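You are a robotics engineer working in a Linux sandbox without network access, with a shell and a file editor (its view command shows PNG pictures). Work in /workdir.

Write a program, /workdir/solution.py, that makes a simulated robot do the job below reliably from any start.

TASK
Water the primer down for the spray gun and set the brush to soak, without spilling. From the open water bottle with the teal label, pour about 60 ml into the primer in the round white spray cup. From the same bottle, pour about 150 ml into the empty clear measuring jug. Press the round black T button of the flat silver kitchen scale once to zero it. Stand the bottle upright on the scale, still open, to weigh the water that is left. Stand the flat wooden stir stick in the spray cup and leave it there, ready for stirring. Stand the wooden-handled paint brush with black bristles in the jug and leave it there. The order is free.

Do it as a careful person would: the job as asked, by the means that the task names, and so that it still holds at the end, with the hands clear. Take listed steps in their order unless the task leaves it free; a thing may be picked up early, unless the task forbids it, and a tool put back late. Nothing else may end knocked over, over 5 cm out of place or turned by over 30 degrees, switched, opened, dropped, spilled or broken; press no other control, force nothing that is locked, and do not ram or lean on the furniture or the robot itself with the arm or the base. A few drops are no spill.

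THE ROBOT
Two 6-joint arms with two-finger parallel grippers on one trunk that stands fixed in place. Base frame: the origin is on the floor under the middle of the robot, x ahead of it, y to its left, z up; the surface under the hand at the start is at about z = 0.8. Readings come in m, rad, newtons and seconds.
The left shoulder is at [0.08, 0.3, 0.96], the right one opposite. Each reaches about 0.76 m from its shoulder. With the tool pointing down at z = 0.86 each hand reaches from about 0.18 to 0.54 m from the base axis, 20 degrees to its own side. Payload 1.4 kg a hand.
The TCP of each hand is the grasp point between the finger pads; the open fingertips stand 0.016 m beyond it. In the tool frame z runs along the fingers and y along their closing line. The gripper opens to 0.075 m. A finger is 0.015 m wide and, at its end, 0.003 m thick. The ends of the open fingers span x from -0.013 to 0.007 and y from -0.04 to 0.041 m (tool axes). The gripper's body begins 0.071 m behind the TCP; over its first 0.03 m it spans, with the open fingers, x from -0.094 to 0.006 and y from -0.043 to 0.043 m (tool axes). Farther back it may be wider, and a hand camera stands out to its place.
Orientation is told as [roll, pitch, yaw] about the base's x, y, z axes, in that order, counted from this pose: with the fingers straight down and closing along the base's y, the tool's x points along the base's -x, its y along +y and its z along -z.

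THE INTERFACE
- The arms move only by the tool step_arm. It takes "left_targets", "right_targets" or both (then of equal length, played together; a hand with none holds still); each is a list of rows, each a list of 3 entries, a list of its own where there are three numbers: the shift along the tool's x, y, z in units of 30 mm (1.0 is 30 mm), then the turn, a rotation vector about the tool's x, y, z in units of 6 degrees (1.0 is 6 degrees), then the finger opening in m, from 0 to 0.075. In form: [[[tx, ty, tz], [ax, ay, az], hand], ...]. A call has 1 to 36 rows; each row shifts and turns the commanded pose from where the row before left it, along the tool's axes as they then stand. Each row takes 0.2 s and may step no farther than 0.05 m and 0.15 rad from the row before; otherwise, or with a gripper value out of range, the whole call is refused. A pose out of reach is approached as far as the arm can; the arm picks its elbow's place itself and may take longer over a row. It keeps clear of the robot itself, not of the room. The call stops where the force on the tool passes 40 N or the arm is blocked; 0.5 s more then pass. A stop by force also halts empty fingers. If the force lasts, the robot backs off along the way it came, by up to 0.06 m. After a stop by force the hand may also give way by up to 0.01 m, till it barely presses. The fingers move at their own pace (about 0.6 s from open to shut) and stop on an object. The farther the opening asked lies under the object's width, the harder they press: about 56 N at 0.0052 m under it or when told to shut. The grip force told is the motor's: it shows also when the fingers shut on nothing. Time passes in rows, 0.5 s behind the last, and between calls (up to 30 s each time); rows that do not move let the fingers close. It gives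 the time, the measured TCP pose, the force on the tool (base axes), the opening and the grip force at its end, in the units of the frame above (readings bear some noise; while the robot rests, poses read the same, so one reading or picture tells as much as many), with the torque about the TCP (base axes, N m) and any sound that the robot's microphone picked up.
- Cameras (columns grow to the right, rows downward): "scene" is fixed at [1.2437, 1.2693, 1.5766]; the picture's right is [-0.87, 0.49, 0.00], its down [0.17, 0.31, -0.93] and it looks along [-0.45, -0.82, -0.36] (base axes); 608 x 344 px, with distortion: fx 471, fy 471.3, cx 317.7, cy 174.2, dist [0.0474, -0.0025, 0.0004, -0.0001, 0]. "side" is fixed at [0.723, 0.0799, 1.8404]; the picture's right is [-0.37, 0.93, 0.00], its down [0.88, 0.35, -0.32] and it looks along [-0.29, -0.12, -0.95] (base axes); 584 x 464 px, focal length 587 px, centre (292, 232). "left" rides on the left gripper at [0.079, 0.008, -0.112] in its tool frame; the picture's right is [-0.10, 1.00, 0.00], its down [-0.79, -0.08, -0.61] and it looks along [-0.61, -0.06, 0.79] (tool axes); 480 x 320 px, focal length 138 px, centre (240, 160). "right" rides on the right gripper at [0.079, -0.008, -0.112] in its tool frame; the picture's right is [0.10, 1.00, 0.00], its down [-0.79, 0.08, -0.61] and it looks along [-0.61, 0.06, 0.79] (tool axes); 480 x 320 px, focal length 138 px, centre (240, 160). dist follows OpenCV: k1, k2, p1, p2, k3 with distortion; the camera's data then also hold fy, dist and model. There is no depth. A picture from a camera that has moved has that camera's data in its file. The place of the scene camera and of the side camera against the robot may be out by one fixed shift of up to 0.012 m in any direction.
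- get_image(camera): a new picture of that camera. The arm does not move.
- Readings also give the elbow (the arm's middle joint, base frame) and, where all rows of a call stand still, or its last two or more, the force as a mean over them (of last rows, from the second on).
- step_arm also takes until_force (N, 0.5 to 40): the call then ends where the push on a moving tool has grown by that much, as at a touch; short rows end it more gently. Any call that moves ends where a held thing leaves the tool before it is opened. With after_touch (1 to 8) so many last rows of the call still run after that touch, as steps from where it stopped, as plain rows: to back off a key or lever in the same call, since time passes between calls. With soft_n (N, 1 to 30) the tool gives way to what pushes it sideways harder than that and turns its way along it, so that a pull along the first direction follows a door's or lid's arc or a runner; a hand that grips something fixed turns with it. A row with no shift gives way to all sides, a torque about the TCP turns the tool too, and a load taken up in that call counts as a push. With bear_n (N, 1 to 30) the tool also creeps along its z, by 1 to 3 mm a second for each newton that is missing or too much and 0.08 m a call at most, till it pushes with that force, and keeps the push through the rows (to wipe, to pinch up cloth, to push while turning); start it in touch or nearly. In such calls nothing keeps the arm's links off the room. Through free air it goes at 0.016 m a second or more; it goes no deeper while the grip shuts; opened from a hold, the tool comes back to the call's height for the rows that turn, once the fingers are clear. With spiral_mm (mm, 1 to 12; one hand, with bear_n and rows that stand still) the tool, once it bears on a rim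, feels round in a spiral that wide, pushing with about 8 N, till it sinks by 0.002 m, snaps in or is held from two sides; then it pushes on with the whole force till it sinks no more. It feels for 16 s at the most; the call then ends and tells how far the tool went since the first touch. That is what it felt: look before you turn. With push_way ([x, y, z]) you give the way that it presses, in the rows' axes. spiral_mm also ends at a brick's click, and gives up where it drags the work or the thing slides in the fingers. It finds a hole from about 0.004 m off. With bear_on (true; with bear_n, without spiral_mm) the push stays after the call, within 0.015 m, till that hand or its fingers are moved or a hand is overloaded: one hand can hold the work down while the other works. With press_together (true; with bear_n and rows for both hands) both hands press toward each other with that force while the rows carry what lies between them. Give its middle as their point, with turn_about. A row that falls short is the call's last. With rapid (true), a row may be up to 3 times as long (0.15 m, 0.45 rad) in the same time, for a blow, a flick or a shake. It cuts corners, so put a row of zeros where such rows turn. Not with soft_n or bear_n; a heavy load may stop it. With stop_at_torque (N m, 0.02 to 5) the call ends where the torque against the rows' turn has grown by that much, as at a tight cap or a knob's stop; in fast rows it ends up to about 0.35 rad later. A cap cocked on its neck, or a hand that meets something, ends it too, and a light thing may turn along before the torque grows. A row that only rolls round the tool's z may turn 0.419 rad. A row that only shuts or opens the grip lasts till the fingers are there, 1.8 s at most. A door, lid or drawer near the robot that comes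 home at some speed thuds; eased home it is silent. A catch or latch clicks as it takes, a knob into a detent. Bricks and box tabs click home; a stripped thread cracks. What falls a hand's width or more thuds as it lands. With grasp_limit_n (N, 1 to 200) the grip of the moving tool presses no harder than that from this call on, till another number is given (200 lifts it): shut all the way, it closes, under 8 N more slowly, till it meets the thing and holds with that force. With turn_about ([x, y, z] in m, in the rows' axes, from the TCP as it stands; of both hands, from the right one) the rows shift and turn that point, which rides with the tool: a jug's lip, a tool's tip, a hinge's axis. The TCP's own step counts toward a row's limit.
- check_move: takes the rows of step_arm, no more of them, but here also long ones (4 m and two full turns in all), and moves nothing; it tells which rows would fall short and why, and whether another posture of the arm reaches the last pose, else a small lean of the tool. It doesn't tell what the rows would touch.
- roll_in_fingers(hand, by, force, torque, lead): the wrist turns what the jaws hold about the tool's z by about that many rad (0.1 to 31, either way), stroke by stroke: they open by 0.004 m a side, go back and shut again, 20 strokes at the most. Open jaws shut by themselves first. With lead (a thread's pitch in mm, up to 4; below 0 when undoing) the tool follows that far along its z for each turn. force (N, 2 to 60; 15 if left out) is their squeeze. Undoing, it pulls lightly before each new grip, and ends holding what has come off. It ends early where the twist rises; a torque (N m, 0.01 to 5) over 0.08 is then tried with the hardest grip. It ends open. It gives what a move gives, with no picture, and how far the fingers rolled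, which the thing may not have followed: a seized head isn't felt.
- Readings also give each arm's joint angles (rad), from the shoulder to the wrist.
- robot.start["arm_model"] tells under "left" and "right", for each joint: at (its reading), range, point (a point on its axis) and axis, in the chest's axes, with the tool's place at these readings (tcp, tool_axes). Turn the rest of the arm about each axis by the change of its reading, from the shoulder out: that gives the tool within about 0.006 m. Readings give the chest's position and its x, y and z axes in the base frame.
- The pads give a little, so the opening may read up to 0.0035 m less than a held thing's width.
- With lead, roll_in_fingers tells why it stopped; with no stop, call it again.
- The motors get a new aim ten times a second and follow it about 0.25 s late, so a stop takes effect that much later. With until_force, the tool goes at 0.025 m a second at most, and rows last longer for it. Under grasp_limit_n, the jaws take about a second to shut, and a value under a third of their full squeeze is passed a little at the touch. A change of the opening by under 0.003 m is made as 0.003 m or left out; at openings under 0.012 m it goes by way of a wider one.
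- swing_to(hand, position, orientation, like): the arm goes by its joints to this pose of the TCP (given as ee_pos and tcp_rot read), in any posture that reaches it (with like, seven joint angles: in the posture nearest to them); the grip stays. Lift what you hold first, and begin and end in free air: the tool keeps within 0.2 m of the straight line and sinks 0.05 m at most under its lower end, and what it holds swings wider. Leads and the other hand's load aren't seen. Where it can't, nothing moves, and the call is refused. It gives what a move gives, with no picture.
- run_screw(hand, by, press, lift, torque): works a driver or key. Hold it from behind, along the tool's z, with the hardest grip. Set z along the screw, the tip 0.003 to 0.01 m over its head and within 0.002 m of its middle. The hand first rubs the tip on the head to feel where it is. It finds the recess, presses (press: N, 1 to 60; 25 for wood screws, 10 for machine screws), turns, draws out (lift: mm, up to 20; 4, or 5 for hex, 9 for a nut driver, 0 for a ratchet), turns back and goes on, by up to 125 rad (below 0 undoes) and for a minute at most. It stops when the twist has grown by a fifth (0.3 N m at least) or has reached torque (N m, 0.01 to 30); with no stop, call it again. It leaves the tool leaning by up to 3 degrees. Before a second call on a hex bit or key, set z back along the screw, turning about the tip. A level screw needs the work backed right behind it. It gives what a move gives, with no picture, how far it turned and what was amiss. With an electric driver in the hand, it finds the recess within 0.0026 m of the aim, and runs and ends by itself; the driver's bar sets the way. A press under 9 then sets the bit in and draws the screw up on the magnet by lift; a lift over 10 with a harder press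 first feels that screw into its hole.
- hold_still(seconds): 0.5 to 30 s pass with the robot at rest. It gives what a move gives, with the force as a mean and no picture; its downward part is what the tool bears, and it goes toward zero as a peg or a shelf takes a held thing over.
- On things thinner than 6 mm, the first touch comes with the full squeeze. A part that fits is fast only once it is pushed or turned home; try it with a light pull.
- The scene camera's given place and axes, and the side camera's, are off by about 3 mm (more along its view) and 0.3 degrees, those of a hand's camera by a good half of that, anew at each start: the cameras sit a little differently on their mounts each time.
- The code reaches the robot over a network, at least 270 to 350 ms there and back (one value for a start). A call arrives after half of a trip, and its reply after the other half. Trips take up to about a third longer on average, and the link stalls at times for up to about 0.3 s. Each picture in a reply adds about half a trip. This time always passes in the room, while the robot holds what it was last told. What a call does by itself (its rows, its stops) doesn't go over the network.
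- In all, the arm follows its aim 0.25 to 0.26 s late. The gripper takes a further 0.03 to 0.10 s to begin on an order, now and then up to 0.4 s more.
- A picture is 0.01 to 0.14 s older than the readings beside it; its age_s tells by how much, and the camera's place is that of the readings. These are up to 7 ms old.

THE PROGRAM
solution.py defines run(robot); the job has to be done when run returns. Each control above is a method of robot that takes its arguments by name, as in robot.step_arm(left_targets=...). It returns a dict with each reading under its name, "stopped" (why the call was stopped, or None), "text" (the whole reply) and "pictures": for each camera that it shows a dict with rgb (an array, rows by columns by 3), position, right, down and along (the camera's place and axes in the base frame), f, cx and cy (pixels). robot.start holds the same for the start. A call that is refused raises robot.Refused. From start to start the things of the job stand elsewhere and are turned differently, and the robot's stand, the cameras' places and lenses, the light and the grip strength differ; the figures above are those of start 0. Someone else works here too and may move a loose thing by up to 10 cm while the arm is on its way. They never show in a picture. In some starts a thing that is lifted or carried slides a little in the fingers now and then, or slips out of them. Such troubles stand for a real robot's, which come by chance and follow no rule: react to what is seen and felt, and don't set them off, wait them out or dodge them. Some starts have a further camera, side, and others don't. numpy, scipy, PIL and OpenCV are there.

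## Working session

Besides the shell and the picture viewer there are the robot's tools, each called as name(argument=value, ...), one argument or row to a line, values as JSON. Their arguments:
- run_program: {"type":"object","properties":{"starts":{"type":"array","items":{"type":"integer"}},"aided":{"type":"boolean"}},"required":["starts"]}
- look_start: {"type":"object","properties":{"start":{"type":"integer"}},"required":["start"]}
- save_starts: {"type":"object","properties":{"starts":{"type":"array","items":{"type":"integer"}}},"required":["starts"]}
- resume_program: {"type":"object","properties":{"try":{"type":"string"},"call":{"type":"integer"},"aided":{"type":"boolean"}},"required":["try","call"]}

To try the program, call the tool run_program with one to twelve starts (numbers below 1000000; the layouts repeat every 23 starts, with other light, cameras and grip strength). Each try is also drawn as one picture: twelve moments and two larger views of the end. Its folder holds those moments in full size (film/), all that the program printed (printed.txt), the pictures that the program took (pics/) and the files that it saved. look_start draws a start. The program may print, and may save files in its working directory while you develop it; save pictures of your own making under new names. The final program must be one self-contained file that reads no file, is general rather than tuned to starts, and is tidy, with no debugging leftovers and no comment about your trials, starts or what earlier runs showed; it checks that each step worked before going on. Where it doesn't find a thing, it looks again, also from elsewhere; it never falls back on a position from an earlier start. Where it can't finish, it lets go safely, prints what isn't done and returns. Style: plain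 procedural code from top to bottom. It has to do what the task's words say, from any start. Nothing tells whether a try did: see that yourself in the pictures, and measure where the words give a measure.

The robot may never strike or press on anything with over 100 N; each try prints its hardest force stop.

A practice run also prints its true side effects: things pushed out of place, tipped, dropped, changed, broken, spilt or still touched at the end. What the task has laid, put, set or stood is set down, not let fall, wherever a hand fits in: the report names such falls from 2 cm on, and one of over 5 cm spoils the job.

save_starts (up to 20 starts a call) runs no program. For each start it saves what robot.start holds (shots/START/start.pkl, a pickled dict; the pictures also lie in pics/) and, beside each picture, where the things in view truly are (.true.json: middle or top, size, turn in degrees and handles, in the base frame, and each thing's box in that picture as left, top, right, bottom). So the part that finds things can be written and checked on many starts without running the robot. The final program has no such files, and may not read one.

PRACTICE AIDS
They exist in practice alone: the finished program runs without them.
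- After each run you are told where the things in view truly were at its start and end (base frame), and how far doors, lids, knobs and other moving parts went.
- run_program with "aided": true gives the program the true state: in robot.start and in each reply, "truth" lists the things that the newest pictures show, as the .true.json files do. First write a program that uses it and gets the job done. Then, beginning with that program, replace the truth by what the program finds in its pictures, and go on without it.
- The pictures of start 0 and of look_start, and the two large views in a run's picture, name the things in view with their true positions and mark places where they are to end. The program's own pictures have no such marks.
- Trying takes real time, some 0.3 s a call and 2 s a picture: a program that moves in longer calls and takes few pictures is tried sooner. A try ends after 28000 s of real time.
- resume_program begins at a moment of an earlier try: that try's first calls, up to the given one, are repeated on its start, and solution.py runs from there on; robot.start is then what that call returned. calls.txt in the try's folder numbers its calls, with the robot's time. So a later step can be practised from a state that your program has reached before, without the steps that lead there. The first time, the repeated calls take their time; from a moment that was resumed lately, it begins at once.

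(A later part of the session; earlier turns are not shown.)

```bash
cd /workdir && cat src/d_reg.py src/e_find.py src/f_plan.py
```

```text
# ---------------------------------------------------------------- setting the cameras right

def view_of(camera, picture):
    """A picture with its camera's corrected pose and the robot as it stands."""
    T = shift(*picture["position"])
    T[:3, :3] = Rotation.from_matrix(stack(picture["right"], picture["down"], picture["along"])).as_matrix()
    correction = tool(camera) @ inv(reading(camera)) if camera in HANDS else S["fixed"][camera]
    robot = np.vstack([body(hand, tool(hand), opening(hand)) for hand in HANDS])
    loads = [placed(tool(hand), load_of(hand)) for hand in HANDS if S[hand]["holds"]]
    return {**picture, "T": correction @ T, "robot": robot, "loads": loads}


def look(camera):
    return view_of(camera, S["robot"].get_image(camera=camera)["pictures"][camera])


def flatten(view, T):
    """The bench's brightness as a camera at T shows it, and where that is of use."""
    grey = view["rgb"].astype(np.float32).mean(2)
    if "plain" not in view:
        rows, columns = np.mgrid[2:len(grey):4, 2:len(grey.T):4]
        far = 3 * stack((columns - view["cx"]) / view["f"], (rows - view["cy"]) / view["f"], 1)
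        free = ~hidden(view, carry(view["T"], far.reshape(-1, 3))).reshape(rows.shape)
        free = cv2.erode(cv2.resize(free.astype(np.uint8), grey.shape[::-1]), np.ones((9, 9)))
        lit = (grey > np.median(grey) / 3) & (grey < 252)
        view["plain"] = cv2.erode(free * lit, np.ones((3, 3)), borderValue=0)
    uv, depth = pixels(view, BENCH, T), (BENCH - T[:3, 3]) @ T[:3, 2]
    sharp = depth ** 2 < .008 * view["f"] * (T[2, 3] - TABLE)
    return sample(blur(np.log(grey + 8), .5), uv), (sample(view["plain"], uv) * sharp).astype(np.float32)


def pattern(brightness, use, sigma):
    """The bench's grain at one scale, evened out for contrast."""
    def mean(image, width):
        return blur(image * use, width) / (blur(use, width) + 1e-4)
    band = mean(brightness, sigma) - mean(brightness, 3 * sigma)
    return np.clip(band / np.sqrt(mean(band ** 2, 5 * sigma) + .006 ** 2), -1.6, 1.6) * use


def grain_at(grain, T, poses, points):
    """The grain at points of the bench, if the camera that was taken to be at T is really at these poses."""
    rays = carry(T @ inv(poses), points) - T[:3, 3]
    spots = T[:2, 3] + rays[..., :2] * (TABLE - T[2, 3]) / np.minimum(rays[..., 2:], -1e-3)
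    return sample(grain, (spots.reshape(-1, len(points), 2) - BENCH[0, 0, :2]) / CELL)


def register(view, pivot, reach, swing):
    """The pose of a picture's camera at which it shows the bench as the reference does, and how alike they are.

    The camera may be shifted by about reach and turned about pivot by about swing.
    """
    rng, spread = np.random.default_rng(0), np.repeat([reach, swing], 3)
    nudge = np.diag(np.repeat([.0005, .002], 3) / spread)
    reference, best, match = flatten(S["reference"], S["reference"]["T"]), np.zeros(6), 0.0

    def poses(d):
        return shift(*pivot) @ twist(d * spread) @ shift(*-pivot) @ view["T"]

    for sigma in (3, 2, 1.2):
        taken = poses(best)
        brightness, use = flatten(view, taken)
        shared = BENCH[use * reference[1] > 0]
        if len(shared) < 1500:
            return taken, 0.0
        odds = 1 / norm(shared - taken[:3, 3])
        points = rng.choice(shared, min(len(shared) // 2, 8000), replace=False, p=odds / odds.sum())
        grain = pattern(brightness, use, sigma)
        known = sample(pattern(*reference, sigma), (points[None, :, :2] - BENCH[0, 0, :2]) / CELL)[0]
        starts, results = best[None], []
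        if sigma == 3:
            starts = rng.normal(0, .7, (3000, 6))
            starts = starts[np.argsort(-grain_at(grain, taken, poses(starts), points[:700]) @ known[:700])[:6]]
        for d in starts:
            for _ in range(10):
                seen = grain_at(grain, taken, poses(d + np.vstack([np.zeros(6), nudge, -nudge])), points)
                miss, slope = seen[0] - known, (seen[1:7] - seen[7:]) / (2 * nudge.diagonal()[:, None])
                weighted = slope * (seen[0] * known != 0) / (1 + (miss / .7) ** 2) ** 2 * .12 / sigma ** 2
                d = d - np.linalg.solve(weighted @ slope.T + np.eye(6), 1.5 * weighted @ miss + d)
            results.append((seen[0] @ known / (norm(seen[0]) * norm(known) + 1e-9), d))
        match, best = max(results, key=lambda result: result[0])
    return poses(best), match


def correct(view, correction):
    view.update(T=correction @ view["T"], robot=placed(correction, view["robot"]))


def set_right(view, pivot, reach, swing, least):
    """Correct a picture's camera by the bench that it shows; gives the correction, or None if the match is poor."""
    camera, match = register(view, pivot, reach, swing)
    if match <= least:
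        return None
    correction = camera @ inv(view["T"])
    correct(view, correction)
    return correction


def settle(view, swing):
    """Correct a hand's picture from above by the known things that it shows; its turn may be off by swing."""
    if len(S["things"]) < 2:
        return
    middle = shift(*np.mean([T[:3, 3] for T in S["things"].values()], 0))
    for pivot, spread in ((view["T"], np.repeat([.01, swing], 3)), (middle, (.005, .005, .008, .02, .02, .01))):
        world, match, _ = fit([view], "all", np.eye(4), spread, pivot)
        if match > .3:
            correct(view, inv(world))


def calibrate(hand, view, read):
    """Learn from a hand's picture of the bench how its wrist and its place differ from the reading, read."""
    arm, q = S[hand], solve(hand, read)
    T = tool(hand, q)
    correction = set_right(view, T[:3, 3], *((.007, .012, .3) if arm["sure"] else (.008, .07, .17)))
    if correction is not None:
        T = correction @ T
        bend, side, roll = Rotation.from_matrix((inv(links(hand, q)[1]) @ T)[:3, :3]).as_euler("YXZ")
        arm["skew"] = np.r_[q[:3], bend - CROOK, -side, roll] - q
        arm["offset"], arm["sure"] = (T - links(hand, q + arm["skew"])[-1])[:3, 3], True


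# ---------------------------------------------------------------- finding the things

SURE = {"scale": .45, "bottle": .33, "cup": .38, "jug": .3, "stick": .6, "brush": .42}  # least match
PLAIN = 1.3  # so many times that, a match is beyond doubt


def holder(name):
    return next((hand for hand in HANDS if S[hand]["holds"] == name), None)


def least_match(name, views):
    """The match that is sure; a chance likeness of a tall thing fades as more views are added."""
    return SURE[name] * (min(2 / len(views), 1) ** .75 if name in ROUND else 1)


def fixed_views():
    return [look(camera) for camera in S["fixed"]]


def over_scale(T, middle, half):
    """Whether a pose lies over a rectangle of the scale."""
    return "scale" in S["things"] and (abs((inv(S["things"]["scale"]) @ T)[:2, 3] - middle) < half).all()


def fit_standing(views, name, guess, size):
    """Fit a thing that is on the bench. Wood grain can mimic the brush's outline, but not its black end."""
    pose, match, seen = fit(views, name, guess, on_bench(name, size))
    if name == "brush":
        spots, shades = carry(pose, stack(np.linspace(.065, .1, 8), 0, .011)), []
        for view in views:
            uv = pixels(view, spots)
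            colours = sample(view["rgb"], uv[None])[0, in_picture(view, uv) & ~hidden(view, spots)]
            shades.extend(colours.mean(1) / np.median(view["rgb"]))
        if shades and np.percentile(shades, 25) > .55:
            match /= 2
    return pose, match, seen


def rests(name, level):
    """The poses in which a thing may rest at a place: a flat one may lie on another, or have an end up on it."""
    if name in ROUND:
        return [shift(z=PAN[2] * (name == "bottle" and over_scale(level, 0, HALF["scale"]))) @ level]
    poses, along = [level], np.arange(-30, 31) / 30 * HALF[name][0]
    for other in ("scale", "brush"):
        if other in S["things"] and name not in ("scale", other):
            over = along[room(other, placed(level, stack(along, 0, .002, .001))[:, None]) < 0]
            if len(over):
                ledge = over[abs(over).argmin()]
                foot = -np.copysign(along[-1], ledge)
                propped = level @ shift(x=foot) @ turn(y=THICK[other] / (foot - ledge)) @ shift(x=-foot)
                poses.append(propped if ledge else shift(z=THICK[other]) @ level)
    return poses


def seek(views, name, near, radius):
    """Search for a thing within the arms' reach, if possible round a pose; gives its pose and match."""
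    found = (None, 0.0)
    allowed = np.min([norm(GRID - SHOULDER[hand]) for hand in HANDS], 0) < (.84 if name in ROUND else .68)
    if near is not None:
        allowed &= norm(GRID - near[:3, 3]) < radius
    for view in views:
        for place in candidates(view, name, 3, allowed):
            for guess in rests(name, place):
                pose, match, seen = fit_standing(views, name, guess, .005)
                match *= min(seen / 50, 1)  # a small part of an outline is easily matched by chance
                if seen > 30 and match > found[1]:
                    found = (pose, match)
        if found[1] > PLAIN * SURE[name]:
            break
    return found


def reversed_from(name, pose, known):
    """Whether a pose has a flat thing end for end, as a shadow over it may make it seem."""
    return name not in ROUND and pose[:3, 0] @ known[:3, 0] < 0


def survey(views):
    """Bring the places of the things that stand about up to date; gives those that have moved.

    One view alone is too weak to place a thing: it only tells how well the thing matches where it was.
    """
    moved = []
    for name in SURE:
        if name in S["filled"] or holder(name):
            continue
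        known, match, least = S["things"].get(name), 0.0, least_match(name, views)
        if known is not None:
            pose, match, seen = fit_standing(views, name, known, .004)
            if seen < 40 or len(views) < 2:
                S["match"][name] = match if seen >= 40 else 0.0
                continue
        if match < max(least, .88 * S["match"].get(name, 0)):
            other, better = seek(views, name, known, .16)
            if better > max(least, match + .04) and not (match >= least and reversed_from(name, other, known)):
                pose, match = other, better
        S["match"][name] = match
        if match >= least:
            S["things"][name] = pose
            if known is None or norm(pose[:3, 3] - known[:3, 3]) > .018 or reversed_from(name, pose, known):
                moved.append(name)
    return moved


# The display's signs as pen strokes: x and y by turns, in half millimetres, 22 to a digit.
STROKES = {
    "0": [11, 2, 5, 4, 4, 13, 6, 23, 11, 25, 16, 23, 18, 13, 17, 4, 11, 2],
    "1": [5, 6, 11, 2, 13, 2, 12, 25, 5, 25, 19, 25],
    "2": [4, 6, 6, 3, 11, 2, 16, 3, 17, 8, 16, 12, 7, 19, 3, 25, 19, 25],
    "3": [4, 5, 7, 3, 11, 2, 16, 3, 18, 7, 14, 13, 9, 13, 14, 13, 18, 18, 18, 23, 11, 25, 6, 24, 4, 21],
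    "4": [15, 25, 16, 2, 14, 2, 1, 19, 20, 19],
    "5": [17, 2, 5, 2, 5, 13, 11, 11, 17, 13, 19, 18, 16, 24, 11, 25, 6, 24, 4, 22],
    "6": [17, 4, 12, 2, 6, 4, 3, 13, 5, 23, 11, 25, 17, 23, 18, 17, 15, 12, 11, 12, 5, 14],
    "7": [4, 2, 18, 2, 12, 12, 10, 18, 9, 25],
    "8": [11, 13, 6, 11, 4, 6, 7, 2, 15, 3, 18, 6, 16, 11, 5, 15, 3, 21, 6, 24, 11, 26, 17, 24, 18, 20, 17, 15, 11, 13],
    "9": [4, 23, 10, 25, 16, 23, 19, 14, 16, 4, 11, 2, 5, 4, 4, 10, 6, 15, 11, 16, 17, 12],
    "g": [30, 11, 21, 8, 16, 10, 14, 17, 17, 24, 23, 25, 30, 21, 29, 8, 29, 28, 28, 32, 22, 34, 16, 32],
}


def numeral(grams):
    """How the scale's display shows a number of grams, at a quarter of a millimetre a pixel."""
    image, text = np.zeros((88, 216), np.float32), f"{grams}g"
    zoom = 2.03 if grams > 99 else 2.2
    for place, sign in enumerate(text):
        points = np.reshape(STROKES[sign], (-1, 2)) + (22 * place - 11 * len(text) - 6, -18)
        cv2.polylines(image, [np.int32(8 * (zoom * points + (106, 44)))], False, 1, 7, shift=3)
    return -blur(image, 3)


def likeness(grey, numerals):
    """How well each of some numerals of the same length matches a display, when laid over it like the best one."""
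    best = max(numerals, key=lambda image: cv2.matchTemplate(grey, image, cv2.TM_CCOEFF_NORMED).max())
    column, row = cv2.minMaxLoc(cv2.matchTemplate(grey, best, cv2.TM_CCOEFF_NORMED))[3]
    try:
        _, warp = cv2.findTransformECC(best, grey, np.float32([[1, 0, column], [0, 1, row]]), cv2.MOTION_AFFINE)
    except cv2.error:
        return np.zeros(len(numerals))
    text = cv2.warpAffine(grey, warp, best.shape[::-1], flags=cv2.INTER_LINEAR | cv2.WARP_INVERSE_MAP)
    return np.array([np.corrcoef(text.ravel(), image.ravel())[0, 1] for image in numerals])


def read_display(view, scale):
    """The grams on the display of the scale at this pose, or None where they are not plain."""
    numerals, matches = [numeral(grams) for grams in range(600)], np.zeros(600)
    for zoom in (1, 1.06, .94):
        x, y = zoom * np.array(np.meshgrid(np.arange(-.04, .04, .00025), np.arange(.018, -.018, -.00025)))
        grey = sample(view["rgb"], pixels(view, carry(scale, stack(x, y, 0) + DISPLAY))).mean(2).astype(np.float32)
        grey /= blur(cv2.dilate(grey, np.ones((25, 25))), 6) + 1
        # The end of a long number looks like a short one, so a short one has to match better.
        found = np.r_[likeness(grey, numerals[:100]) - .055, likeness(grey, numerals[100:])]
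        matches = max(matches, found, key=np.max)
    grams = int(matches.argmax())
    rival = matches[abs(np.arange(600) - grams) > 3].max()
    return grams if matches[grams] > max(.88, rival + .008) else None


# ---------------------------------------------------------------- keeping clear

def distance_table(profile):
    """The distance from a round thing, for each millimetre of radius and height."""
    radius, z = np.mgrid[:300, :400] / 1000
    inside = (z <= profile[-1, 0]) & (radius <= np.interp(z, *profile.T))
    return (distance_transform_edt(~inside) - distance_transform_edt(inside)) / 1000


TABLES = {name: distance_table(PROFILE[name]) for name in ROUND}
# A vessel with all the room that a flat thing may take while it leans in it.
FILLED = {"jug": distance_table(np.vstack([PROFILE["jug"], [[.17, .085], [.225, .06]]])),
          "cup": distance_table(np.vstack([PROFILE["cup"], [[.28, .1], [.31, .06]]]))}
COLLAR = distance_table(np.array([[.135, .098], [.137, .07], [.145, .07]]))  # where the jug's handle may be
HALF = {"scale": (.085, .11), "stick": (.1525, .014), "brush": (.11, .0255)}


def room(name, spheres, table=None):
    """How far the nearest of some spheres stays from a thing."""
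    x, y, z = np.moveaxis(carry(inv(S["things"][name]), spheres[..., :3]), -1, 0)
    if name in ROUND:
        if table is None:
            table = FILLED[name] if name in S["filled"].values() else TABLES[name]
        gaps = table[np.minimum(1000 * np.hypot(x, y), 299).astype(int), np.clip(1000 * z, 0, 399).astype(int)]
    else:
        middle = THICK[name] / 2
        gaps = norm(np.maximum(stack(abs(x) - HALF[name][0], abs(y) - HALF[name][1], abs(z - middle) - middle), 0))
    return (gaps - spheres[..., 3]).min(-1)


def filling(name):
    """Spheres that fill a thing that can be carried."""
    place, radius = PROFILE[name].T
    along = np.linspace(place[0] + .7 * radius[0], place[-1] - .7 * radius[-1], 12)
    size = np.interp(along, place, radius)
    return stack(0, 0, along, size) if name in ROUND else stack(along, 0, THICK[name] / 2, size)


FORBIDDEN = 100
TRUNK = (.185, .86)  # x and z of the upper front edge of the beam that bears the shoulders


def crowding(spare):
    """A cost that is zero above 1 and forbidding below 0."""
    return np.maximum(1 - spare, 0) ** 2 + FORBIDDEN * (spare < 0) * (1 - spare)


def nearness(spheres, skip):
    """The cost of spheres that come near the trunk, the bench or the things on it, other than those in skip."""
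    gaps = [room(name, spheres) for name in S["things"] if name not in skip]
    gaps.append((norm(np.maximum(spheres[..., [0, 2]] - TRUNK, 0)) - spheres[..., 3]).min(-1))
    if "bench" not in skip:
        gaps.append((spheres[..., 2] - spheres[..., 3]).min(-1) - TABLE)
    cost = 4 * crowding((np.array(gaps) - .002) / .03).sum(0)
    if "jug" in S["things"] and "jug" not in skip:
        cost = cost + 2 * np.maximum(1 - room("jug", spheres, COLLAR) / .02, 0) ** 2
    return cost


def risk(hand, T, gap, skip=(), load=None):
    """The cost of tool poses: joints near their limits, the arm or its load (spheres) near things."""
    spheres = body(hand, T, gap)
    if load is not None:
        spheres = np.concatenate([spheres, placed(T, load)], -2)
    q = np.stack([angles(hand, T), solve(hand, shift(*-S["origin"]) @ T)])  # as the motors and as the links lie
    spare = np.minimum(q - LOW, HIGH - q) / (.2, .2, .6, .2, .2, .2)
    spare[..., 2] *= abs(spare[..., 2])  # the reach to spare goes with the square of the elbow's bend
    spare[0, ..., 2] -= np.maximum(.7 * (spare[1] - spare[0])[..., 2] - .22, 0)  # where the two differ, it is unsteady
    spare = np.minimum(spare[0] - (.03, .03, .22, .03, .03, .03), spare[1] - .15)
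    return 3 * crowding(spare).sum(-1) + nearness(spheres, skip) + 1000 * FORBIDDEN * beyond_reach(q[0])


def cheapest(cost, *ranges, count=250):
    """The values within their ranges that cost least, by a narrowing random search, and that cost."""
    rng, (low, high) = np.random.default_rng(0), np.transpose(ranges)
    tries = np.vstack([(low + high) / 2, rng.uniform(low, high, (2 * count, len(low)))])
    for width in (.15, .1, .06, .035, .02, 0):
        costs = cost(*tries.T)
        elite = tries[np.argsort(costs)[:8]]
        tries = elite[np.arange(count) % 8] + rng.normal(size=(count, len(low))) * width * (high - low)
        tries = np.vstack([elite[:1], np.clip(tries, low, high)])
    return elite[0], costs.min()


def plan(what, cost, *ranges, limit=FORBIDDEN, **options):
    values, least = cheapest(cost, *ranges, **options)
    if least >= limit:
        raise Trouble("no room to " + what)
    return values


def load_of(hand):
    """The spheres of what a hand holds, in the tool's frame."""
    return placed(S[hand]["grip"], filling(S[hand]["holds"])) if S[hand]["holds"] else None


def tilt_of(T):
    return np.arccos(np.clip(T[..., 2, 2], -1, 1))


def overhang(name, T):
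    """The cost of carrying a flat thing towards the bench's front edge, which may be right where it lay."""
    x, lay = (placed(pose, filling(name))[..., 0] for pose in (T, S["things"][name]))
    middle, end = lay.mean() + .03 - x.mean(-1), lay.min() - x.min(-1)
    return 800 * np.maximum(middle, 0) ** 2 + 300 * np.maximum(end, 0) ** 2


def travel(hand, goal, gap=None):
    """Go through free air to a pose, bending the way round what stands in it."""
    arm = S[hand]
    start, end, part = arm["q"], angles(hand, goal), np.linspace(0, 1, 21)[:, None]
    waves = np.sin(np.pi * part * (1, 2, 3)) / (1, 2, 4)

    def ways(*bends):
        return start + part * (end - start) + waves @ stack(*bends).reshape(-1, 3, 6)

    def cost(*bends):
        T = tool(hand, ways(*bends))
        total = risk(hand, T[:, 1:-1], arm["gap"], (arm["holds"],), load_of(hand)).sum(1)
        if arm["holds"] == "bottle":
            tilt = tilt_of(T @ arm["grip"])
            below = placed(T[:, 1:-1] @ arm["grip"], np.array([[0, 0, 0, .026]]))  # room for it to slide
            total += np.minimum(nearness(below, ("bottle",)), 4).sum(1)
            total += crowding((np.maximum(tilt[:, 0], tilt[:, -1]) - tilt.max(1)) / .1 + 1)
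        elif arm["holds"]:
            total += overhang(arm["holds"], T[:, 1:-1] @ arm["grip"]).sum(1)
        return total + (stack(*bends) ** 2).sum(-1)

    bends = np.zeros(18)
    if cost(*bends[:, None])[0] > .3:
        cramped = risk(hand, target(hand), arm["gap"], (arm["holds"],), load_of(hand))  # it has to get out of there
        bends = plan("move the arm", cost, *18 * [(-.6, .6)], limit=FORBIDDEN + 3 * cramped, count=120)
    follow(hand, paced(hand, ways(*bends)[0], .025 if arm["holds"] else .04), gap)


def park(hand):
    """Take a hand out of the cameras' way."""
    arm, side = S[hand], 1 if hand == "left" else -1
    if arm["holds"]:
        pose = shift(.45, side * .45, 1.1) @ aim(side * .4, .2)
    else:
        pose = shift(.29, side * .45, 1.05) @ aim(side * .6, 1.0)
    if norm(untwist(inv(pose) @ tool(hand))) < .1:
        return
    travel(hand, pose)
    command = arm["command"]
    S["last"] = S["robot"].swing_to(
        hand=hand, position=command[:3, 3].tolist(), like=list(S["last"][hand + "_joint angles"]),
        orientation=Rotation.from_matrix((command @ DOWN)[:3, :3]).as_euler("xyz").tolist())


def back_off(hand):
    """Draw a hand clear of what it was working at: an empty one backwards, a laden one upwards."""
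    arm, start = S[hand], target(hand)

    def pose(back, up):
        return shift(z=up) @ start @ shift(z=-back)

    def cost(back, up):
        part = np.linspace(.25, 1, 4)[:, None]
        T = pose(part * back, part * up)
        return risk(hand, T, arm["gap"], (arm["holds"],), load_of(hand)).sum(0) + 10 * (back + up)

    way, _ = cheapest(cost, (0, 0 if arm["holds"] else .1), (0, .2))
    if way.sum() > .005:
        glide(hand, pose(*way))
```

```bash
cd /workdir && sed -n 1,380p src/g_task.py
```

```text
# ---------------------------------------------------------------- looking before acting

CLOSE = {"bottle": .25, "scale": .4, "stick": .4, "brush": .35}  # least match in a hand's picture
HELD = {"bottle": .3, "stick": .5, "brush": .4}  # and of a held thing in the fixed cameras' pictures
# The left arm's joint angles when its camera looks down on the bench from its own side, and from the middle.
LOOKOUTS = np.array([[.36, .2, 1.24, 1.14, -.84, -1.81], [-1.25, .22, 1.22, 1.18, .84, 1.85]])


def lookout(hand, posture):
    """A hand's picture of the bench, from above all that stands on it."""
    travel(hand, tool(hand, posture * (1 if hand == "left" else (-1, 1, 1, 1, -1, -1))), WIDE)
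    view = look(hand)
    park(hand)
    return view


def look_around(posture):
    views = [lookout(hand, posture) for hand in HANDS if not S[hand]["holds"]]
    views = [view for view in views if set_right(view, view["T"][:3, 3], .008, .035, .25) is not None]
    for view in views:
        settle(view, .015)
    return views + fixed_views()


def overview():
    """Pictures of the whole bench; the hands' cameras stand in for a missing side camera."""
    return fixed_views() if "side" in S["fixed"] else look_around(LOOKOUTS[0])


def need(*names):
    """Make sure of these things, and of all that might be knocked over; what is unknown is looked for from above."""
    for posture in LOOKOUTS:
        if len(S["things"]) + len(S["filled"]) < len(SURE):
            survey(look_around(posture))
    for name in ROUND + names:
        if name not in S["things"]:
            raise Trouble(f"the {name} is nowhere to be seen")


def rechecked(name):
    """Whether a thing was still found at its place after it had been missed there."""
    return name in S["doubted"] and norm((S["things"][name] - S["doubted"][name])[:3, 3]) < .01


def doubt(name):
    """Stop for a fresh look, because a thing is not seen at its place."""
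    if not rechecked(name):
        S["doubted"][name] = S["things"][name]
        raise Trouble(f"the {name} is not seen where it was")


def arrive(hand, pose, gap=None, at=None):
    """Go to a pose in free air, and make sure that nothing was moved meanwhile, least of all the thing at."""
    travel(hand, pose, gap)
    views = fixed_views()
    moved = survey(views)
    if moved:
        raise Trouble(f"the {moved[0]} has been moved")
    if at and S["match"][at] < .7 * SURE[at]:
        doubt(at)
    return views


def sight(hand, name):
    """See how a thing stands to the hand that is about to touch it, with that hand's camera."""
    view, known = look(hand), S["things"][name]
    if name == "bottle":  # glare changes its seeming width, so its distance is hardly left free
        middle = shift(*known[:3, 3] + .1 * UP) @ turn(z=heading(tool(hand) @ turn(y=-np.pi / 2)))
        pose, match, _ = fit([view], name, known, (.0015, .004, .004, .008, .008, 0), middle)
        if match < CLOSE[name] and rechecked(name):  # so it is the hand that is off
            pose, match, _ = fit([view], name, known, (.005, .012, .008, .02, .02, 0), middle)
    else:
        calibrate(hand, view, reading(hand))
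        pose, match, _ = fit([view], name, known, on_bench(name, .004))
    if match < CLOSE[name]:
        doubt(name)
    elif name == "bottle":
        S[hand]["offset"] -= ((pose - known) @ (0, 0, .1, 1))[:3]
    else:
        S["things"][name] = pose


def check_hold(hand, views=None):
    """Make sure that the hand still has its thing, and see how it may have slid or swung in the fingers.

    The fixed cameras' views show where the thing is in the room; without them the hand's camera is used.
    """
    arm = S[hand]
    name, T = arm["holds"], tool(hand)
    if opening(hand) < .012:
        raise Trouble(f"the {name} has slipped out")
    spread, least, slides = np.array([.007, .004, .005, .02, .04, .02]), HELD[name], (-.012, .012, -.036, .036)
    if views is None:
        views, spread, least = [look(hand)], np.array([.006, .001, .002, .04, .04, .03]), 1.4 * least
    elif name == "bottle":
        spread[[3, 5]] = 0
    else:  # from afar, a flat thing's ends are too faint to show a slide
        spread[0], slides = .002, ()
    views, known = [{**view, "loads": []} for view in views], T @ arm["grip"]
    x, _, z = arm["grip"][:3, 2 if name == "bottle" else 0]
    pivot = T @ shift(z=TIP / 2) @ turn(y=-np.arctan(z / x))  # its x runs along the thing
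    pose, match, _ = fit(views, name, known, spread, pivot)
    if name == "bottle" and norm(untwist(inv(known) @ pose)[3:]) < .045:
        pose, match, _ = fit(views, name, known, spread * (1, 1, 1, 0, 0, 0), pivot)
    for slide in slides:
        slid = pivot @ shift(x=slide) @ inv(pivot) @ known
        rough = fit(views, name, slid, (.012, *spread[1:3], 0, .12, 0), pivot)[0]
        other, better, _ = fit(views, name, rough, spread, pivot)
        if better > match + .06:
            pose, match = other, better
    if match > least:
        arm["grip"] = inv(T) @ pose


def shut(hand, name, force, widths):
    """Close the fingers on a thing and make sure that they have it."""
    gap = S[hand]["gap"]
    stay(hand, 1, gap=0, grasp_limit_n=force)
    stay(hand, 3)
    if not widths[0] < opening(hand) < widths[1]:
        stay(hand, 1, gap=gap)
        raise Trouble(f"the fingers missed the {name}")
    meant = inv(target(hand)) @ S["things"][name]
    miss = untwist(inv(tool(hand)) @ target(hand)) * (1, 0, 1, 0, 1, 0)  # the pads set the rest right
    S[hand].update(holds=name, grip=twist(miss) @ meant)


def let_go(hand, gap):
    stay(hand, 5, load=0.0)
    S[hand]["holds"] = None
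    try:
        stay(hand, 1, gap=gap)
    except Trouble:  # a stop halts the fingers, and eases the hand
        stay(hand, 1)


# ---------------------------------------------------------------- the scale

def zero_scale():
    """Press the T button till it clicks."""
    hand = "left"

    def touch(yaw, pitch):
        button = carry(S["things"]["scale"], [BUTTON])[0]
        return shift(*button) @ aim(yaw, pitch) @ shift(x=-.004, z=-TIP)

    def cost(yaw, pitch):
        T = touch(yaw, pitch)
        return risk(hand, T, 0, ("scale", "bench")) + risk(hand, shift(z=.07) @ T, 0) + .1 * yaw ** 2

    if S["clicked"]:
        return
    need("scale")
    way = plan("press the button", cost, (-1.5, 1.5), (1.3, 1.42))
    arrive(hand, shift(z=.07) @ touch(*way), 0)
    for height in (.025, .008):
        sight(hand, "scale")
        glide(hand, shift(z=height) @ touch(*way))
    for depth in (.007, .012, .018):
        glide(hand, shift(z=-depth) @ touch(*way), .004)
        S["clicked"] = "click" in S["last"]["text"]
        if S["clicked"]:
            break
    glide(hand, shift(z=.06) @ touch(*way))
    if not S["clicked"]:
        raise Trouble("the button did not click")


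def read_scale():
    """The grams that the scale shows, read from close above, if need be from either side."""
    hand = "left"

    def pose(yaw, pitch, distance):  # the camera sees the display from that distance, just clear of the fingers
        display = shift(*carry(S["things"]["scale"], [DISPLAY])[0])
        return display @ aim(yaw, pitch + .1) @ turn(y=-.1) @ shift(z=-distance) @ turn(y=.1) @ shift(-.079, 0, .112)

    def cost(yaw, pitch, distance):
        return risk(hand, pose(yaw, pitch, distance), WIDE) + 40 * distance - pitch + .1 * yaw ** 2

    for yaws in ((-1.7, 0), (0, 1.7)):
        way, least = cheapest(cost, yaws, (.8, 1.47), (.14, .25))
        if least < FORBIDDEN:
            travel(hand, pose(*way), WIDE)
            for slack in (1, 2):
                view, spread = look(hand), slack * np.array([.006, .006, .004, .025, .025, .04])
                grams = read_display(view, fit([view], "scale", S["things"]["scale"], spread, tool(hand))[0])
                if grams is not None and EMPTY < grams < S.get("grams", 600) + 4:
                    return grams
    raise Trouble("the scale cannot be read")


# ---------------------------------------------------------------- the bottle

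WANTED = {"jug": 150, "cup": 60}  # ml
NEAR_ENOUGH = {"jug": 8, "cup": 5}
LEEWAY = {"jug": .028, "cup": 0}  # how far short of a distant vessel's middle the water may fall
LIP, MOUTH = .011, .199  # the radius and height of the bottle's opening
EMPTY = 20  # the bare bottle's grams
LINGER = 18  # the ml that stand above the lip without running over it
DRAIN = 3.5  # the seconds in which the rest of what stands above the lip falls to 1 / e


def on_scale():
    bottle = S["things"]["bottle"]
    return not holder("bottle") and over_scale(bottle, PAN[:2], .04) and bottle[2, 3] > TABLE + PAN[2] / 2


def drawn(T, up, back):
    return shift(z=up) @ T @ shift(z=-back)


def bottle_weight():
    return .0098 * S.get("grams", 360)


def held_at():
    """How far above its foot the bottle is held."""
    return inv(S["left"]["grip"])[2, 3]


def set_down(level):
    """Stand the held bottle straight below, on what is at that level, and let go."""
    hand, arm = "left", S["left"]
    x, y, z = (target(hand) @ arm["grip"])[:3, 3]
    glide(hand, shift(z=level - z - .004) @ target(hand), .005)
    let_go(hand, WIDE)
    S["things"]["bottle"] = shift(x, y, level)


def fetch_bottle():
    """Pinch a bottle that is all but out of reach with the fingertips, and stand it a little nearer."""
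    hand, arm = "left", S["left"]

    def farthest():
        x, y, z = S["things"]["bottle"][:3, 3]
        yaw = np.arctan2(y - SHOULDER[hand][1], x - SHOULDER[hand][0])
        poses = shift(x, y, z + .14) @ turn(z=yaw) @ shift(x=-np.arange(0, .1, .001)) @ aim(0, -.12)
        return poses[np.argmax(angles(hand, poses)[:, 2] > .7)]

    if risk(hand, drawn(farthest(), .01, .04), WIDE, ("bottle",)) >= FORBIDDEN:
        raise Trouble("no room to fetch the bottle")
    arrive(hand, drawn(farthest(), .03, .09), WIDE)
    sight(hand, "bottle")
    grasp = farthest()
    glide(hand, drawn(grasp, .005, .03))
    glide(hand, grasp, .006)
    if norm((grasp - S["things"]["bottle"])[:2, 3]) > .005:
        # A nearly straight elbow is unsteady, so the arm goes to its very limit and back in single steps.
        straight = arm["q"] + (arm["q"][2] - LOW[2]) * np.array([0, .5, -1, .5, 0, 0])
        arm["command"] = arm["command"] @ shift(z=-.008)
        follow(hand, straight[None], 0, grasp_limit_n=2)  # gentle fingers are slow, and arrive after the arm
        time.sleep(1.2)
        follow(hand, np.tile(angles(hand, drawn(grasp, .008, .004)), (4, 1)), grasp_limit_n=12)
        S["things"]["bottle"] = shift(*target(hand)[:2, 3], TABLE)
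    shut(hand, "bottle", 12, (.04, .066))
    glide(hand, drawn(grasp, .015, .04), .004, load=bottle_weight())
    set_down(TABLE)
    glide(hand, drawn(grasp, .03, .12))
    park(hand)
    survey(overview())


def take_bottle():
    """Take the bottle by its middle."""
    hand = "left"

    def grasp(yaw, pitch, height):
        return shift(*S["things"]["bottle"][:3, 3]) @ shift(z=height) @ aim(yaw, pitch) @ shift(z=.004)

    def cost(yaw, pitch, height):
        T = grasp(yaw, pitch, height)
        near = sum(risk(hand, pose, WIDE, ("bottle",)) for pose in (T, drawn(T, .06, .015), drawn(T, 0, .06)))
        return near + risk(hand, drawn(T, .03, .11), WIDE) + ((height - .085) / .03) ** 2

    ranges = (-1.4, 1.2), *(((.22, .22), (.09, .09)) if on_scale() else ((-.05, .35), (.085, .125)))
    for _ in range(2):
        if on_scale() or cheapest(cost, *ranges)[1] < FORBIDDEN:
            break
        fetch_bottle()
    way = plan("take the bottle", cost, *ranges)
    arrive(hand, drawn(grasp(*way), .03, .11), WIDE)
    sight(hand, "bottle")
    glide(hand, drawn(grasp(*way), 0, .06))
    sight(hand, "bottle")
    glide(hand, grasp(*way))
    S["things"]["bottle"] = shift(*S["things"]["bottle"][:3, 3]) @ turn(z=way[0])
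    shut(hand, "bottle", 12, (.048, .066))
    stay(hand, 5, load=bottle_weight())
    glide(hand, drawn(target(hand), .06, .015))
    check_hold(hand, fixed_views())
    if held_at() > .142:
        set_down(S["things"]["bottle"][2, 3])
        raise Trouble("the fingers have slid up to the bottle's shoulder")


def stand_bottle(foot, at=None):
    """Stand the held bottle at the place that foot() gives, and draw the hand back."""
    hand, arm = "left", S["left"]

    def stand(yaw):
        return shift(*foot()) @ turn(z=yaw) @ inv(arm["grip"])

    def cost(yaw):
        T, skip = stand(yaw), ("bottle",)
        return (risk(hand, T, WIDE, skip) + risk(hand, T @ shift(z=-.08), WIDE, skip)
                + risk(hand, shift(z=.045) @ T, WIDE, skip, load_of(hand)))

    yaw, = plan("stand the bottle", cost, (-1.4, 1.2))
    check_hold(hand, arrive(hand, shift(z=.045) @ stand(yaw), at=at))
    glide(hand, shift(z=-.004) @ stand(yaw), .008)
    let_go(hand, WIDE)
    S["things"]["bottle"] = shift(*foot())
    glide(hand, target(hand) @ shift(z=-.08))


def capacity(tilt):
    """The millilitres that stay in the bottle at a tilt."""
    z = np.arange(.0015, MOUTH, .001)
    radius = np.interp(z, *PROFILE["bottle"].T) - .0008
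    level = np.clip((LIP - (MOUTH - z) / np.tan(tilt)) / radius, -1, 1)
    return (radius ** 2 * (np.arccos(level) - level * np.sqrt(1 - level ** 2))).sum() * 1000


def tilt_for(grams):
    """The tilt at which the bottle begins to run when it has this weight."""
    tilts = np.arange(100, 20, -.5) * DEG
    return np.interp(grams - EMPTY - LINGER, [capacity(tilt) for tilt in tilts], tilts) + S["bias"]


def pour(vessel):
    """Tip the held bottle over a vessel for as long as a dose takes that falls safely short of too much.

    Nothing is poured from a bottle that has slid far in the fingers.
    """
    hand, arm = "left", S["left"]
    if held_at() > .11:
        return
    missing = WANTED[vessel] - S["poured"][vessel]
    dose = min(missing, .62 * missing + 4)
    head = max(70, dose + 20)  # the ml that are brought above the lip
    rows = max(round((-DRAIN * np.log(1 - dose / head) - .5) / .2), 0)
    brink, peak = tilt_for(S["grams"]) - 3 * DEG, tilt_for(S["grams"] - head)
    first = brink - 12 * DEG

    def tipped(tilt, toward, spin, height, rise, short):
        middle = S["things"][vessel][:3, 3]
        x, y, _ = (SHOULDER[hand] - middle) / norm(SHOULDER[hand] - middle)
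        lip = shift(short * x, short * y, PROFILE[vessel][-1, 0] + height + rise * (peak - tilt)) @ turn(z=toward)
        bottle = lip @ shift(x=-.01) @ turn(y=tilt) @ shift(x=-LIP, z=-MOUTH) @ turn(z=np.pi / 2 + spin)
        return shift(*middle) @ bottle @ inv(arm["grip"])

    def cost(toward, spin, height, rise, short):
        T = tipped(np.linspace(first, peak, 4)[:, None], toward, spin, height, rise, short)
        return (risk(hand, T, .056, ("bottle",), load_of(hand)).mean(0)
                + 60 * height + 10 * rise + 8 * spin ** 2 + 6000 * short ** 2)

    way = plan("pour", cost, (-2.9, -.8), (-.7, .1), (.03, .1), (0, .15), (0, LEEWAY[vessel]))
    check_hold(hand, arrive(hand, tipped(first, *way), at=vessel))
    if held_at() > .11:
        return
    S["pouring"] = (vessel, None)
    try:
        glide(hand, tipped(brink, *way), .008)
        top = peak + np.clip(brink - tilt_of(tool(hand) @ arm["grip"]), -2 * DEG, 2 * DEG)
        tilts = np.r_[np.linspace(brink, top, 4)[1:], rows * [top], np.linspace(top, first, 8)[1:]]
        follow(hand, angles(hand, tipped(tilts, *way)), load=.0098 * (S["grams"] - dose))
    except Trouble:
        glide(hand, tipped(first, *way))
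        raise
    S["pouring"] = (vessel, dose)


def weigh():
    """Stand the bottle on the scale, and book what it has lost since it last stood there."""
    if not on_scale():
        if not holder("bottle"):
            take_bottle()
        stand_bottle(lambda: carry(S["things"]["scale"], [PAN])[0], "scale")
    grams = read_scale()
    if S["pouring"]:
```

```bash
cd /workdir && sed -n 381,731p src/g_task.py
```

```text
        vessel, dose = S["pouring"]
        S["poured"][vessel] += S["grams"] - grams
        if dose:
            S["bias"] += tilt_for(S["grams"] - dose) - tilt_for(grams)
    S["grams"], S["pouring"] = grams, None


def share_water():
    """Pour and weigh by turns till both vessels have their share; the bottle stays on the scale."""
    need("scale")
    if "grams" not in S or S["pouring"]:
        weigh()
    for vessel in WANTED:
        for _ in range(8):
            if S["poured"][vessel] >= WANTED[vessel] - NEAR_ENOUGH[vessel]:
                break
            if not holder("bottle"):
                if "side" not in S["fixed"]:  # one camera alone cannot tell where the bottle has come to stand
                    survey(overview())
                take_bottle()
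            pour(vessel)
            weigh()
        else:
            raise Trouble(f"the {vessel} does not fill")
    if not on_scale():
        weigh()
    park("left")


# ---------------------------------------------------------------- the stick and the brush

PLACES = {"stick": (-.12, 0), "brush": (-.085, -.065)}  # where along its length each may be held to stand it
ANYWHERE = {"stick": (-.12, .12), "brush": (.033, .033)}  # and to lay it elsewhere
SLANT = {"stick": .08, "brush": .35}  # how far the fingers may lean along it
LEANS = {"stick": (.07, .14), "brush": (.1, .28)}
LEDGE = {"stick": .023, "brush": .025}  # how far from its vessel's axis each passes the rim when it is let go


def pinch(place, slant, about=0):
    """The tool in the frame of a flat thing, with its camera towards the working end unless turned about."""
    return shift(x=place) @ turn(z=about) @ turn(x=np.pi) @ turn(y=slant) @ shift(z=-TIP)


def gap_for(name, hold):
    near = np.mean(hold[..., 0, 3]) + np.array([-.012, 0, .012])
    return 2 * np.interp(near, *PROFILE[name].T).max() + .016


def standing(name, vessel, yaw, lean, height=0.0):
    """A flat thing that leans towards yaw in a vessel, or is that height above it on its way in.

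    Its working end goes through the middle of the mouth, and then it is brought towards the rim.
    """
    depth = PROFILE[vessel][-1, 0]
    forward = np.clip(1 - height / (depth - .025), 0, 1) * (LEDGE[name] - depth * np.tan(lean))
    floor = shift(*S["things"][vessel][:3, 3] + (height + .004) * UP) @ turn(z=yaw) @ shift(x=forward)
    return floor @ aim(0, lean) @ turn(x=np.pi) @ shift(x=-HALF[name][0], z=-THICK[name] / 2)


def pick_cost(hand, name, lying, hold):
    T, gap = lying @ hold, gap_for(name, hold)
    return risk(hand, T, gap, (name, "bench")) + risk(hand, T @ shift(z=-.06), gap, (name,))


def stand_cost(hand, name, vessel, hold, yaw, lean):
    T, over = (standing(name, vessel, yaw, lean, height) @ hold for height in (0, PROFILE[vessel][-1, 0] + .03))
    return sum(risk(hand, pose, WIDE, (name,)) for pose in (T, over, shift(z=.03) @ T @ shift(z=-.06)))


def pick(hand, name, hold):
    """Take a flat thing off the bench by its edges."""
    def above(height):
        return S["things"][name] @ hold @ shift(z=-height)

    def cost(x, y):
        T = shift(x, y, np.linspace(0, .05, 3)[:, None]) @ above(0)
        return risk(hand, T, gap, (name, "bench"), load_of(hand)).mean(0) + 2000 * (x ** 2 + y ** 2)

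    gap = gap_for(name, hold)
    arrive(hand, above(.06), gap)
    sight(hand, name)
    glide(hand, above(.025))
    sight(hand, name)
    for depth in (.007, .012, .017):  # till the bench bears the fingertips
        glide(hand, above(-depth), .01)
        if S["things"][name][2, 3] > TABLE + .003:  # it does not lie on the bench itself
            break
        if (tool(hand) - target(hand))[2, 3] > .004:
            S[hand]["offset"][2] -= (tool(hand) - above(.001))[2, 3]
            break
    shut(hand, name, 40, (gap - .028, gap - .008))
    # It is first drawn out from under whatever may overhang it.
    S["things"][name] = shift(*cheapest(cost, (-.04, .04), (-.04, .04))[0]) @ S["things"][name]
    glide(hand, above(-.002), .008)
    glide(hand, shift(z=.05) @ above(0), .01)
    check_hold(hand)


def lay(hand, lying):
    """Lay the held flat thing on the bench at this pose."""
    name, gap = S[hand]["holds"], min(opening(hand) + .018, WIDE)
    down = lying @ inv(S[hand]["grip"])
    travel(hand, down @ shift(z=-.045))
    glide(hand, shift(z=-.003) @ down, .01)
    let_go(hand, gap)
    S["things"][name] = lying
    glide(hand, target(hand) @ shift(z=-.06))


def best_hold(name, vessel):
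    """The cost, hand and hold of the best way to take a flat thing and stand it in the vessel."""
    options = []
    for hand in HANDS:
        def cost(place, slant, yaw, lean):
            hold = pinch(place, slant)
            return (pick_cost(hand, name, S["things"][name], hold) + stand_cost(hand, name, vessel, hold, yaw, lean)
                    + slant ** 2 + 30 * place ** 2)
        way, least = cheapest(cost, PLACES[name], (-.08, SLANT[name]), (-1.5, 1.5), LEANS[name])
        options.append((least, hand, pinch(*way[:2])))
    return min(options)


def best_move(name):
    """The cost, hand, hold and new pose of the best way to lay a flat thing where it is easier to take."""
    lying, middle, options = S["things"][name], np.mean(ANYWHERE[name]), []

    def laid(yaw, forward, aside):  # never nearer to the bench's front edge
        x, y, _, _ = lying @ (middle, 0, 0, 1)
        return shift(x + forward, y + aside, TABLE) @ turn(z=heading(lying) + yaw) @ shift(x=-middle)

    for hand in HANDS:
        for about in (0, np.pi):
            def cost(place, slant, next_slant, *move):
                hold, new, later = pinch(place, slant, about), laid(*move), pinch(np.mean(PLACES[name]), next_slant)
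                return (pick_cost(hand, name, lying, hold) + pick_cost(hand, name, new, hold)
                        + np.min([pick_cost(taker, name, new, later) for taker in HANDS], 0)
                        + nearness(placed(new, filling(name)), (name, "bench")) + slant ** 2 + next_slant ** 2
                        + 50 * (place - middle) ** 2 + move[0] ** 2 + 50 * (move[1] ** 2 + move[2] ** 2))
            slants = SLANT[name] * np.array([(-1, 1), (.6, 1)])
            way, least = cheapest(cost, ANYWHERE[name], *slants, (-1.5, 1.5), (0, .06), (-.2, .2))
            options.append((least, hand, about, pinch(*way[:2], about), laid(*way[3:])))
    return min(options)


def drag(name):
    """Slide a flat thing to where there is room to take it, with the tips of the shut fingers.

    The brush follows fingers that press on it; the smooth stick has to be pushed by its edge.
    """
    lying, middle, options = S["things"][name], np.mean(ANYWHERE[name]), []
    part, by_edge = np.linspace(0, 1, 4)[:, None], name == "stick"

    def touch(done, yaw, pitch, place, along, aside):
        behind, top = (np.sign(aside) * (HALF[name][1] + .02 - .012 * done), 0) if by_edge else (0, THICK[name])
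        spot = S["things"][name] @ shift(middle + place + done * along, done * aside - behind, top)
        return spot @ turn(z=-heading(S["things"][name])) @ aim(yaw, pitch) @ shift(x=-.005, z=-TIP)

    for hand in HANDS:
        def cost(yaw, pitch, place, along, aside):
            T, new = touch(part, yaw, pitch, place, along, aside), lying @ shift(part[1:] * along, part[1:] * aside)
            later = [pick_cost(taker, name, new[-1], pinch(middle, 0, about))
                     for taker in HANDS for about in (0, np.pi)]
            stroke = (inv(T[0]) @ T[-1])[:, :3, 3]
            digs = stroke[:, 2] > .1 * norm(stroke)  # fingers that lean into their way would catch on the bench
            return ((risk(hand, T, 0, (name, "bench")) + risk(hand, shift(z=.05) @ T, 0)).mean(0)
                    + nearness(placed(new, filling(name)), (name, "bench")).mean(0) + np.min(later, 0)
                    + FORBIDDEN * (digs | (new[-1, :, 0, 3] < min(S["front"], lying[0, 3])))
                    + 500 * place ** 2 + 50 * (along ** 2 + aside ** 2))
        ranges = ((-.05, .05), (0, 0)) if by_edge else ((0, 0), (-.15, .15))
        way, least = cheapest(cost, (-1.5, 1.5), (.8, 1.45), *ranges, (-.15, .15))
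        options.append((least, hand, way))
    least, hand, way = min(options)
    if least < FORBIDDEN and norm(way[3:]) > .01:
        arrive(hand, shift(z=.05) @ touch(0, *way), 0)
        sight(hand, name)
        for done, height, speed in ((0, .015, .015), (0, -.008, .008), (1, -.008, .008), (1, .05, .015)):
            glide(hand, shift(z=height) @ touch(done, *way), speed)
        S["things"][name] = S["things"][name] @ shift(*way[3:])


def take_flat(name, vessel):
    """Pick a flat thing up so that it can be stood in the vessel; if need be it is laid better first."""
    least, hand, hold = best_hold(name, vessel)
    if least > 4:
        cost, mover, _, first_hold, lying = best_move(name)
        if cost + 2 < min(least, FORBIDDEN):
            pick(mover, name, first_hold)
            lay(mover, lying)
            least, hand, hold = best_hold(name, vessel)
            if hand != mover:
                park(mover)
    if least >= FORBIDDEN:
        drag(name)
        raise Trouble(f"there was no room to take the {name}")
    pick(hand, name, hold)


def stand_in(name, vessel):
    """Stand a flat thing in a vessel, working end down."""
    if name in S["filled"]:
        return
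    need(name)
    if not holder(name):
        take_flat(name, vessel)
    hand = holder(name)
    arm, depth = S[hand], PROFILE[vessel][-1, 0]
    way = plan(f"stand the {name}", lambda yaw, lean: stand_cost(hand, name, vessel, inv(arm["grip"]), yaw, lean),
               (-1.5, 1.5), LEANS[name])

    def inside(height):
        return standing(name, vessel, *way, height) @ inv(arm["grip"])

    views = arrive(hand, inside(depth + .035), at=vessel)
    check_hold(hand)
    check_hold(hand, views)
    glide(hand, inside(depth + .012))
    check_hold(hand, fixed_views())
    glide(hand, inside(depth + .012))
    glide(hand, inside(depth - .025), .006)
    if tool(hand)[2, 3] > target(hand)[2, 3] + .012:
        raise Trouble(f"the {name} has caught on the rim")
    glide(hand, inside(-.006), .01)
    let_go(hand, WIDE)
    del S["things"][name]
    S["filled"][name] = vessel
    glide(hand, shift(z=.03) @ target(hand) @ shift(z=-.06))
    park(hand)
    lying, match = seek(overview(), name, S["things"][vessel], .22)
    if match > SURE[name]:
        S["things"][name] = lying
        del S["filled"][name]
        raise Trouble(f"the {name} lies on the bench")


# ---------------------------------------------------------------- the job

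def stand_in_for_side():
    """Make a hand's picture from above the reference, set right by what the scene camera shows plainly."""
    views, scene = [lookout("left", LOOKOUTS[1]), lookout("right", LOOKOUTS[0])], look("scene")
    for name in SURE:
        pose, match = seek([scene], name, None, None)
        if match > PLAIN * SURE[name]:
            S["things"][name] = pose
    for swing in (.06, .02, .01):
        for view in views:
            settle(view, swing)
        survey(views + [scene])
    S["reference"] = views[0]


def begin(robot):
    """Take the hands out of the way, set the cameras right and find the things."""
    cameras = [camera for camera in ("side", "scene") if camera in robot.start["pictures"]]
    S.clear()
    S.update(robot=robot, last=robot.start, fixed=dict.fromkeys(cameras, np.eye(4)), things={}, match={}, filled={},
             doubted={}, origin=np.zeros(3), clicked=False, poured=dict.fromkeys(WANTED, 0), pouring=None, bias=0.0)
    for hand in HANDS:
        S[hand] = dict(offset=np.zeros(3), skew=np.zeros(6), sure=False, way=np.zeros(6), gap=WIDE,
                       holds=None, grip=np.eye(4), load=0.0)
        adopt(hand)
    first = {hand: (view_of(hand, robot.start["pictures"][hand]), reading(hand)) for hand in HANDS}
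    for hand in HANDS:
        glide(hand, shift(z=.1) @ target(hand), .03)
        park(hand)
    if "side" in cameras:
        S["reference"], view = look("side"), look("scene")
        correction = set_right(view, view["T"][:3, 3], .008, .006, .17)
        S["fixed"]["scene"] = np.eye(4) if correction is None else correction
    else:
        stand_in_for_side()
    for hand, (view, read) in first.items():
        calibrate(hand, view, read)
        S["origin"] += (tool(hand, solve(hand, read)) - read)[:3, 3] / 2
    views = overview()
    S["things"].clear()
    survey(views)
    S["front"] = min([T[0, 3] for T in S["things"].values()], default=1)  # the bench is known to come this near


def recover():
    """After a mishap, draw both hands clear and look at everything afresh."""
    for hand in HANDS:
        if S[hand]["holds"] and opening(hand) < .012:
            S[hand].update(holds=None, load=0.0)
        if not S[hand]["holds"] and not S[hand]["gap"]:  # shut fingers might drag something along
            stay(hand, 1, gap=min(opening(hand) + .025, WIDE))
        back_off(hand)
        park(hand)
    S["match"], views = dict.fromkeys(SURE, 1.0), overview()
    survey(views)
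    lost = [name for name in S["things"] if not holder(name) and S["match"][name] < .7 * least_match(name, views)]
    for name in lost:
        del S["things"][name]
    if lost:
        survey(views)


def put_back():
    """Draw the hands clear, and set what they still hold down where it was taken from."""
    recover()
    for hand in HANDS:
        name = S[hand]["holds"]
        if name == "bottle":
            stand_bottle(lambda: S["things"]["bottle"][:3, 3])
        elif name:
            lay(hand, S["things"][name])
        if name:
            park(hand)


def attempt(step, times):
    """Do a step, starting afresh after each mishap; gives whether it was done."""
    for count in range(times):
        try:
            if count % 3:
                recover()
            elif count:  # it may be the hold that is bad
                put_back()
            step()
            return True
        except (Trouble, S["robot"].Refused) as trouble:
            print("Mishap:", trouble)
    return False


def look_over():
    """See that the bottle is still on the scale, and stand it there again if it is not."""
    survey(overview())
    need("scale")
    if not on_scale():
        weigh()
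        park("left")


def run(robot):
    try:
        begin(robot)
    except (Trouble, robot.Refused) as trouble:
        print("Nothing is done:", trouble)
        return
    steps = {"zeroing the scale": zero_scale, "pouring and weighing the water": share_water,
             "standing the stick in the cup": lambda: stand_in("stick", "cup"),
             "standing the brush in the jug": lambda: stand_in("brush", "jug"),
             "leaving the bottle on the scale": look_over}
    safe = True
    for what, step in steps.items():
        if not (safe and attempt(step, 8)):
            print("Not done:", what)
            attempt(put_back, 3)
            safe = all(name in S["things"] for name in ROUND)
    print(f"By the scale, the jug got {S['poured']['jug']} ml and the cup {S['poured']['cup']} ml.")
```

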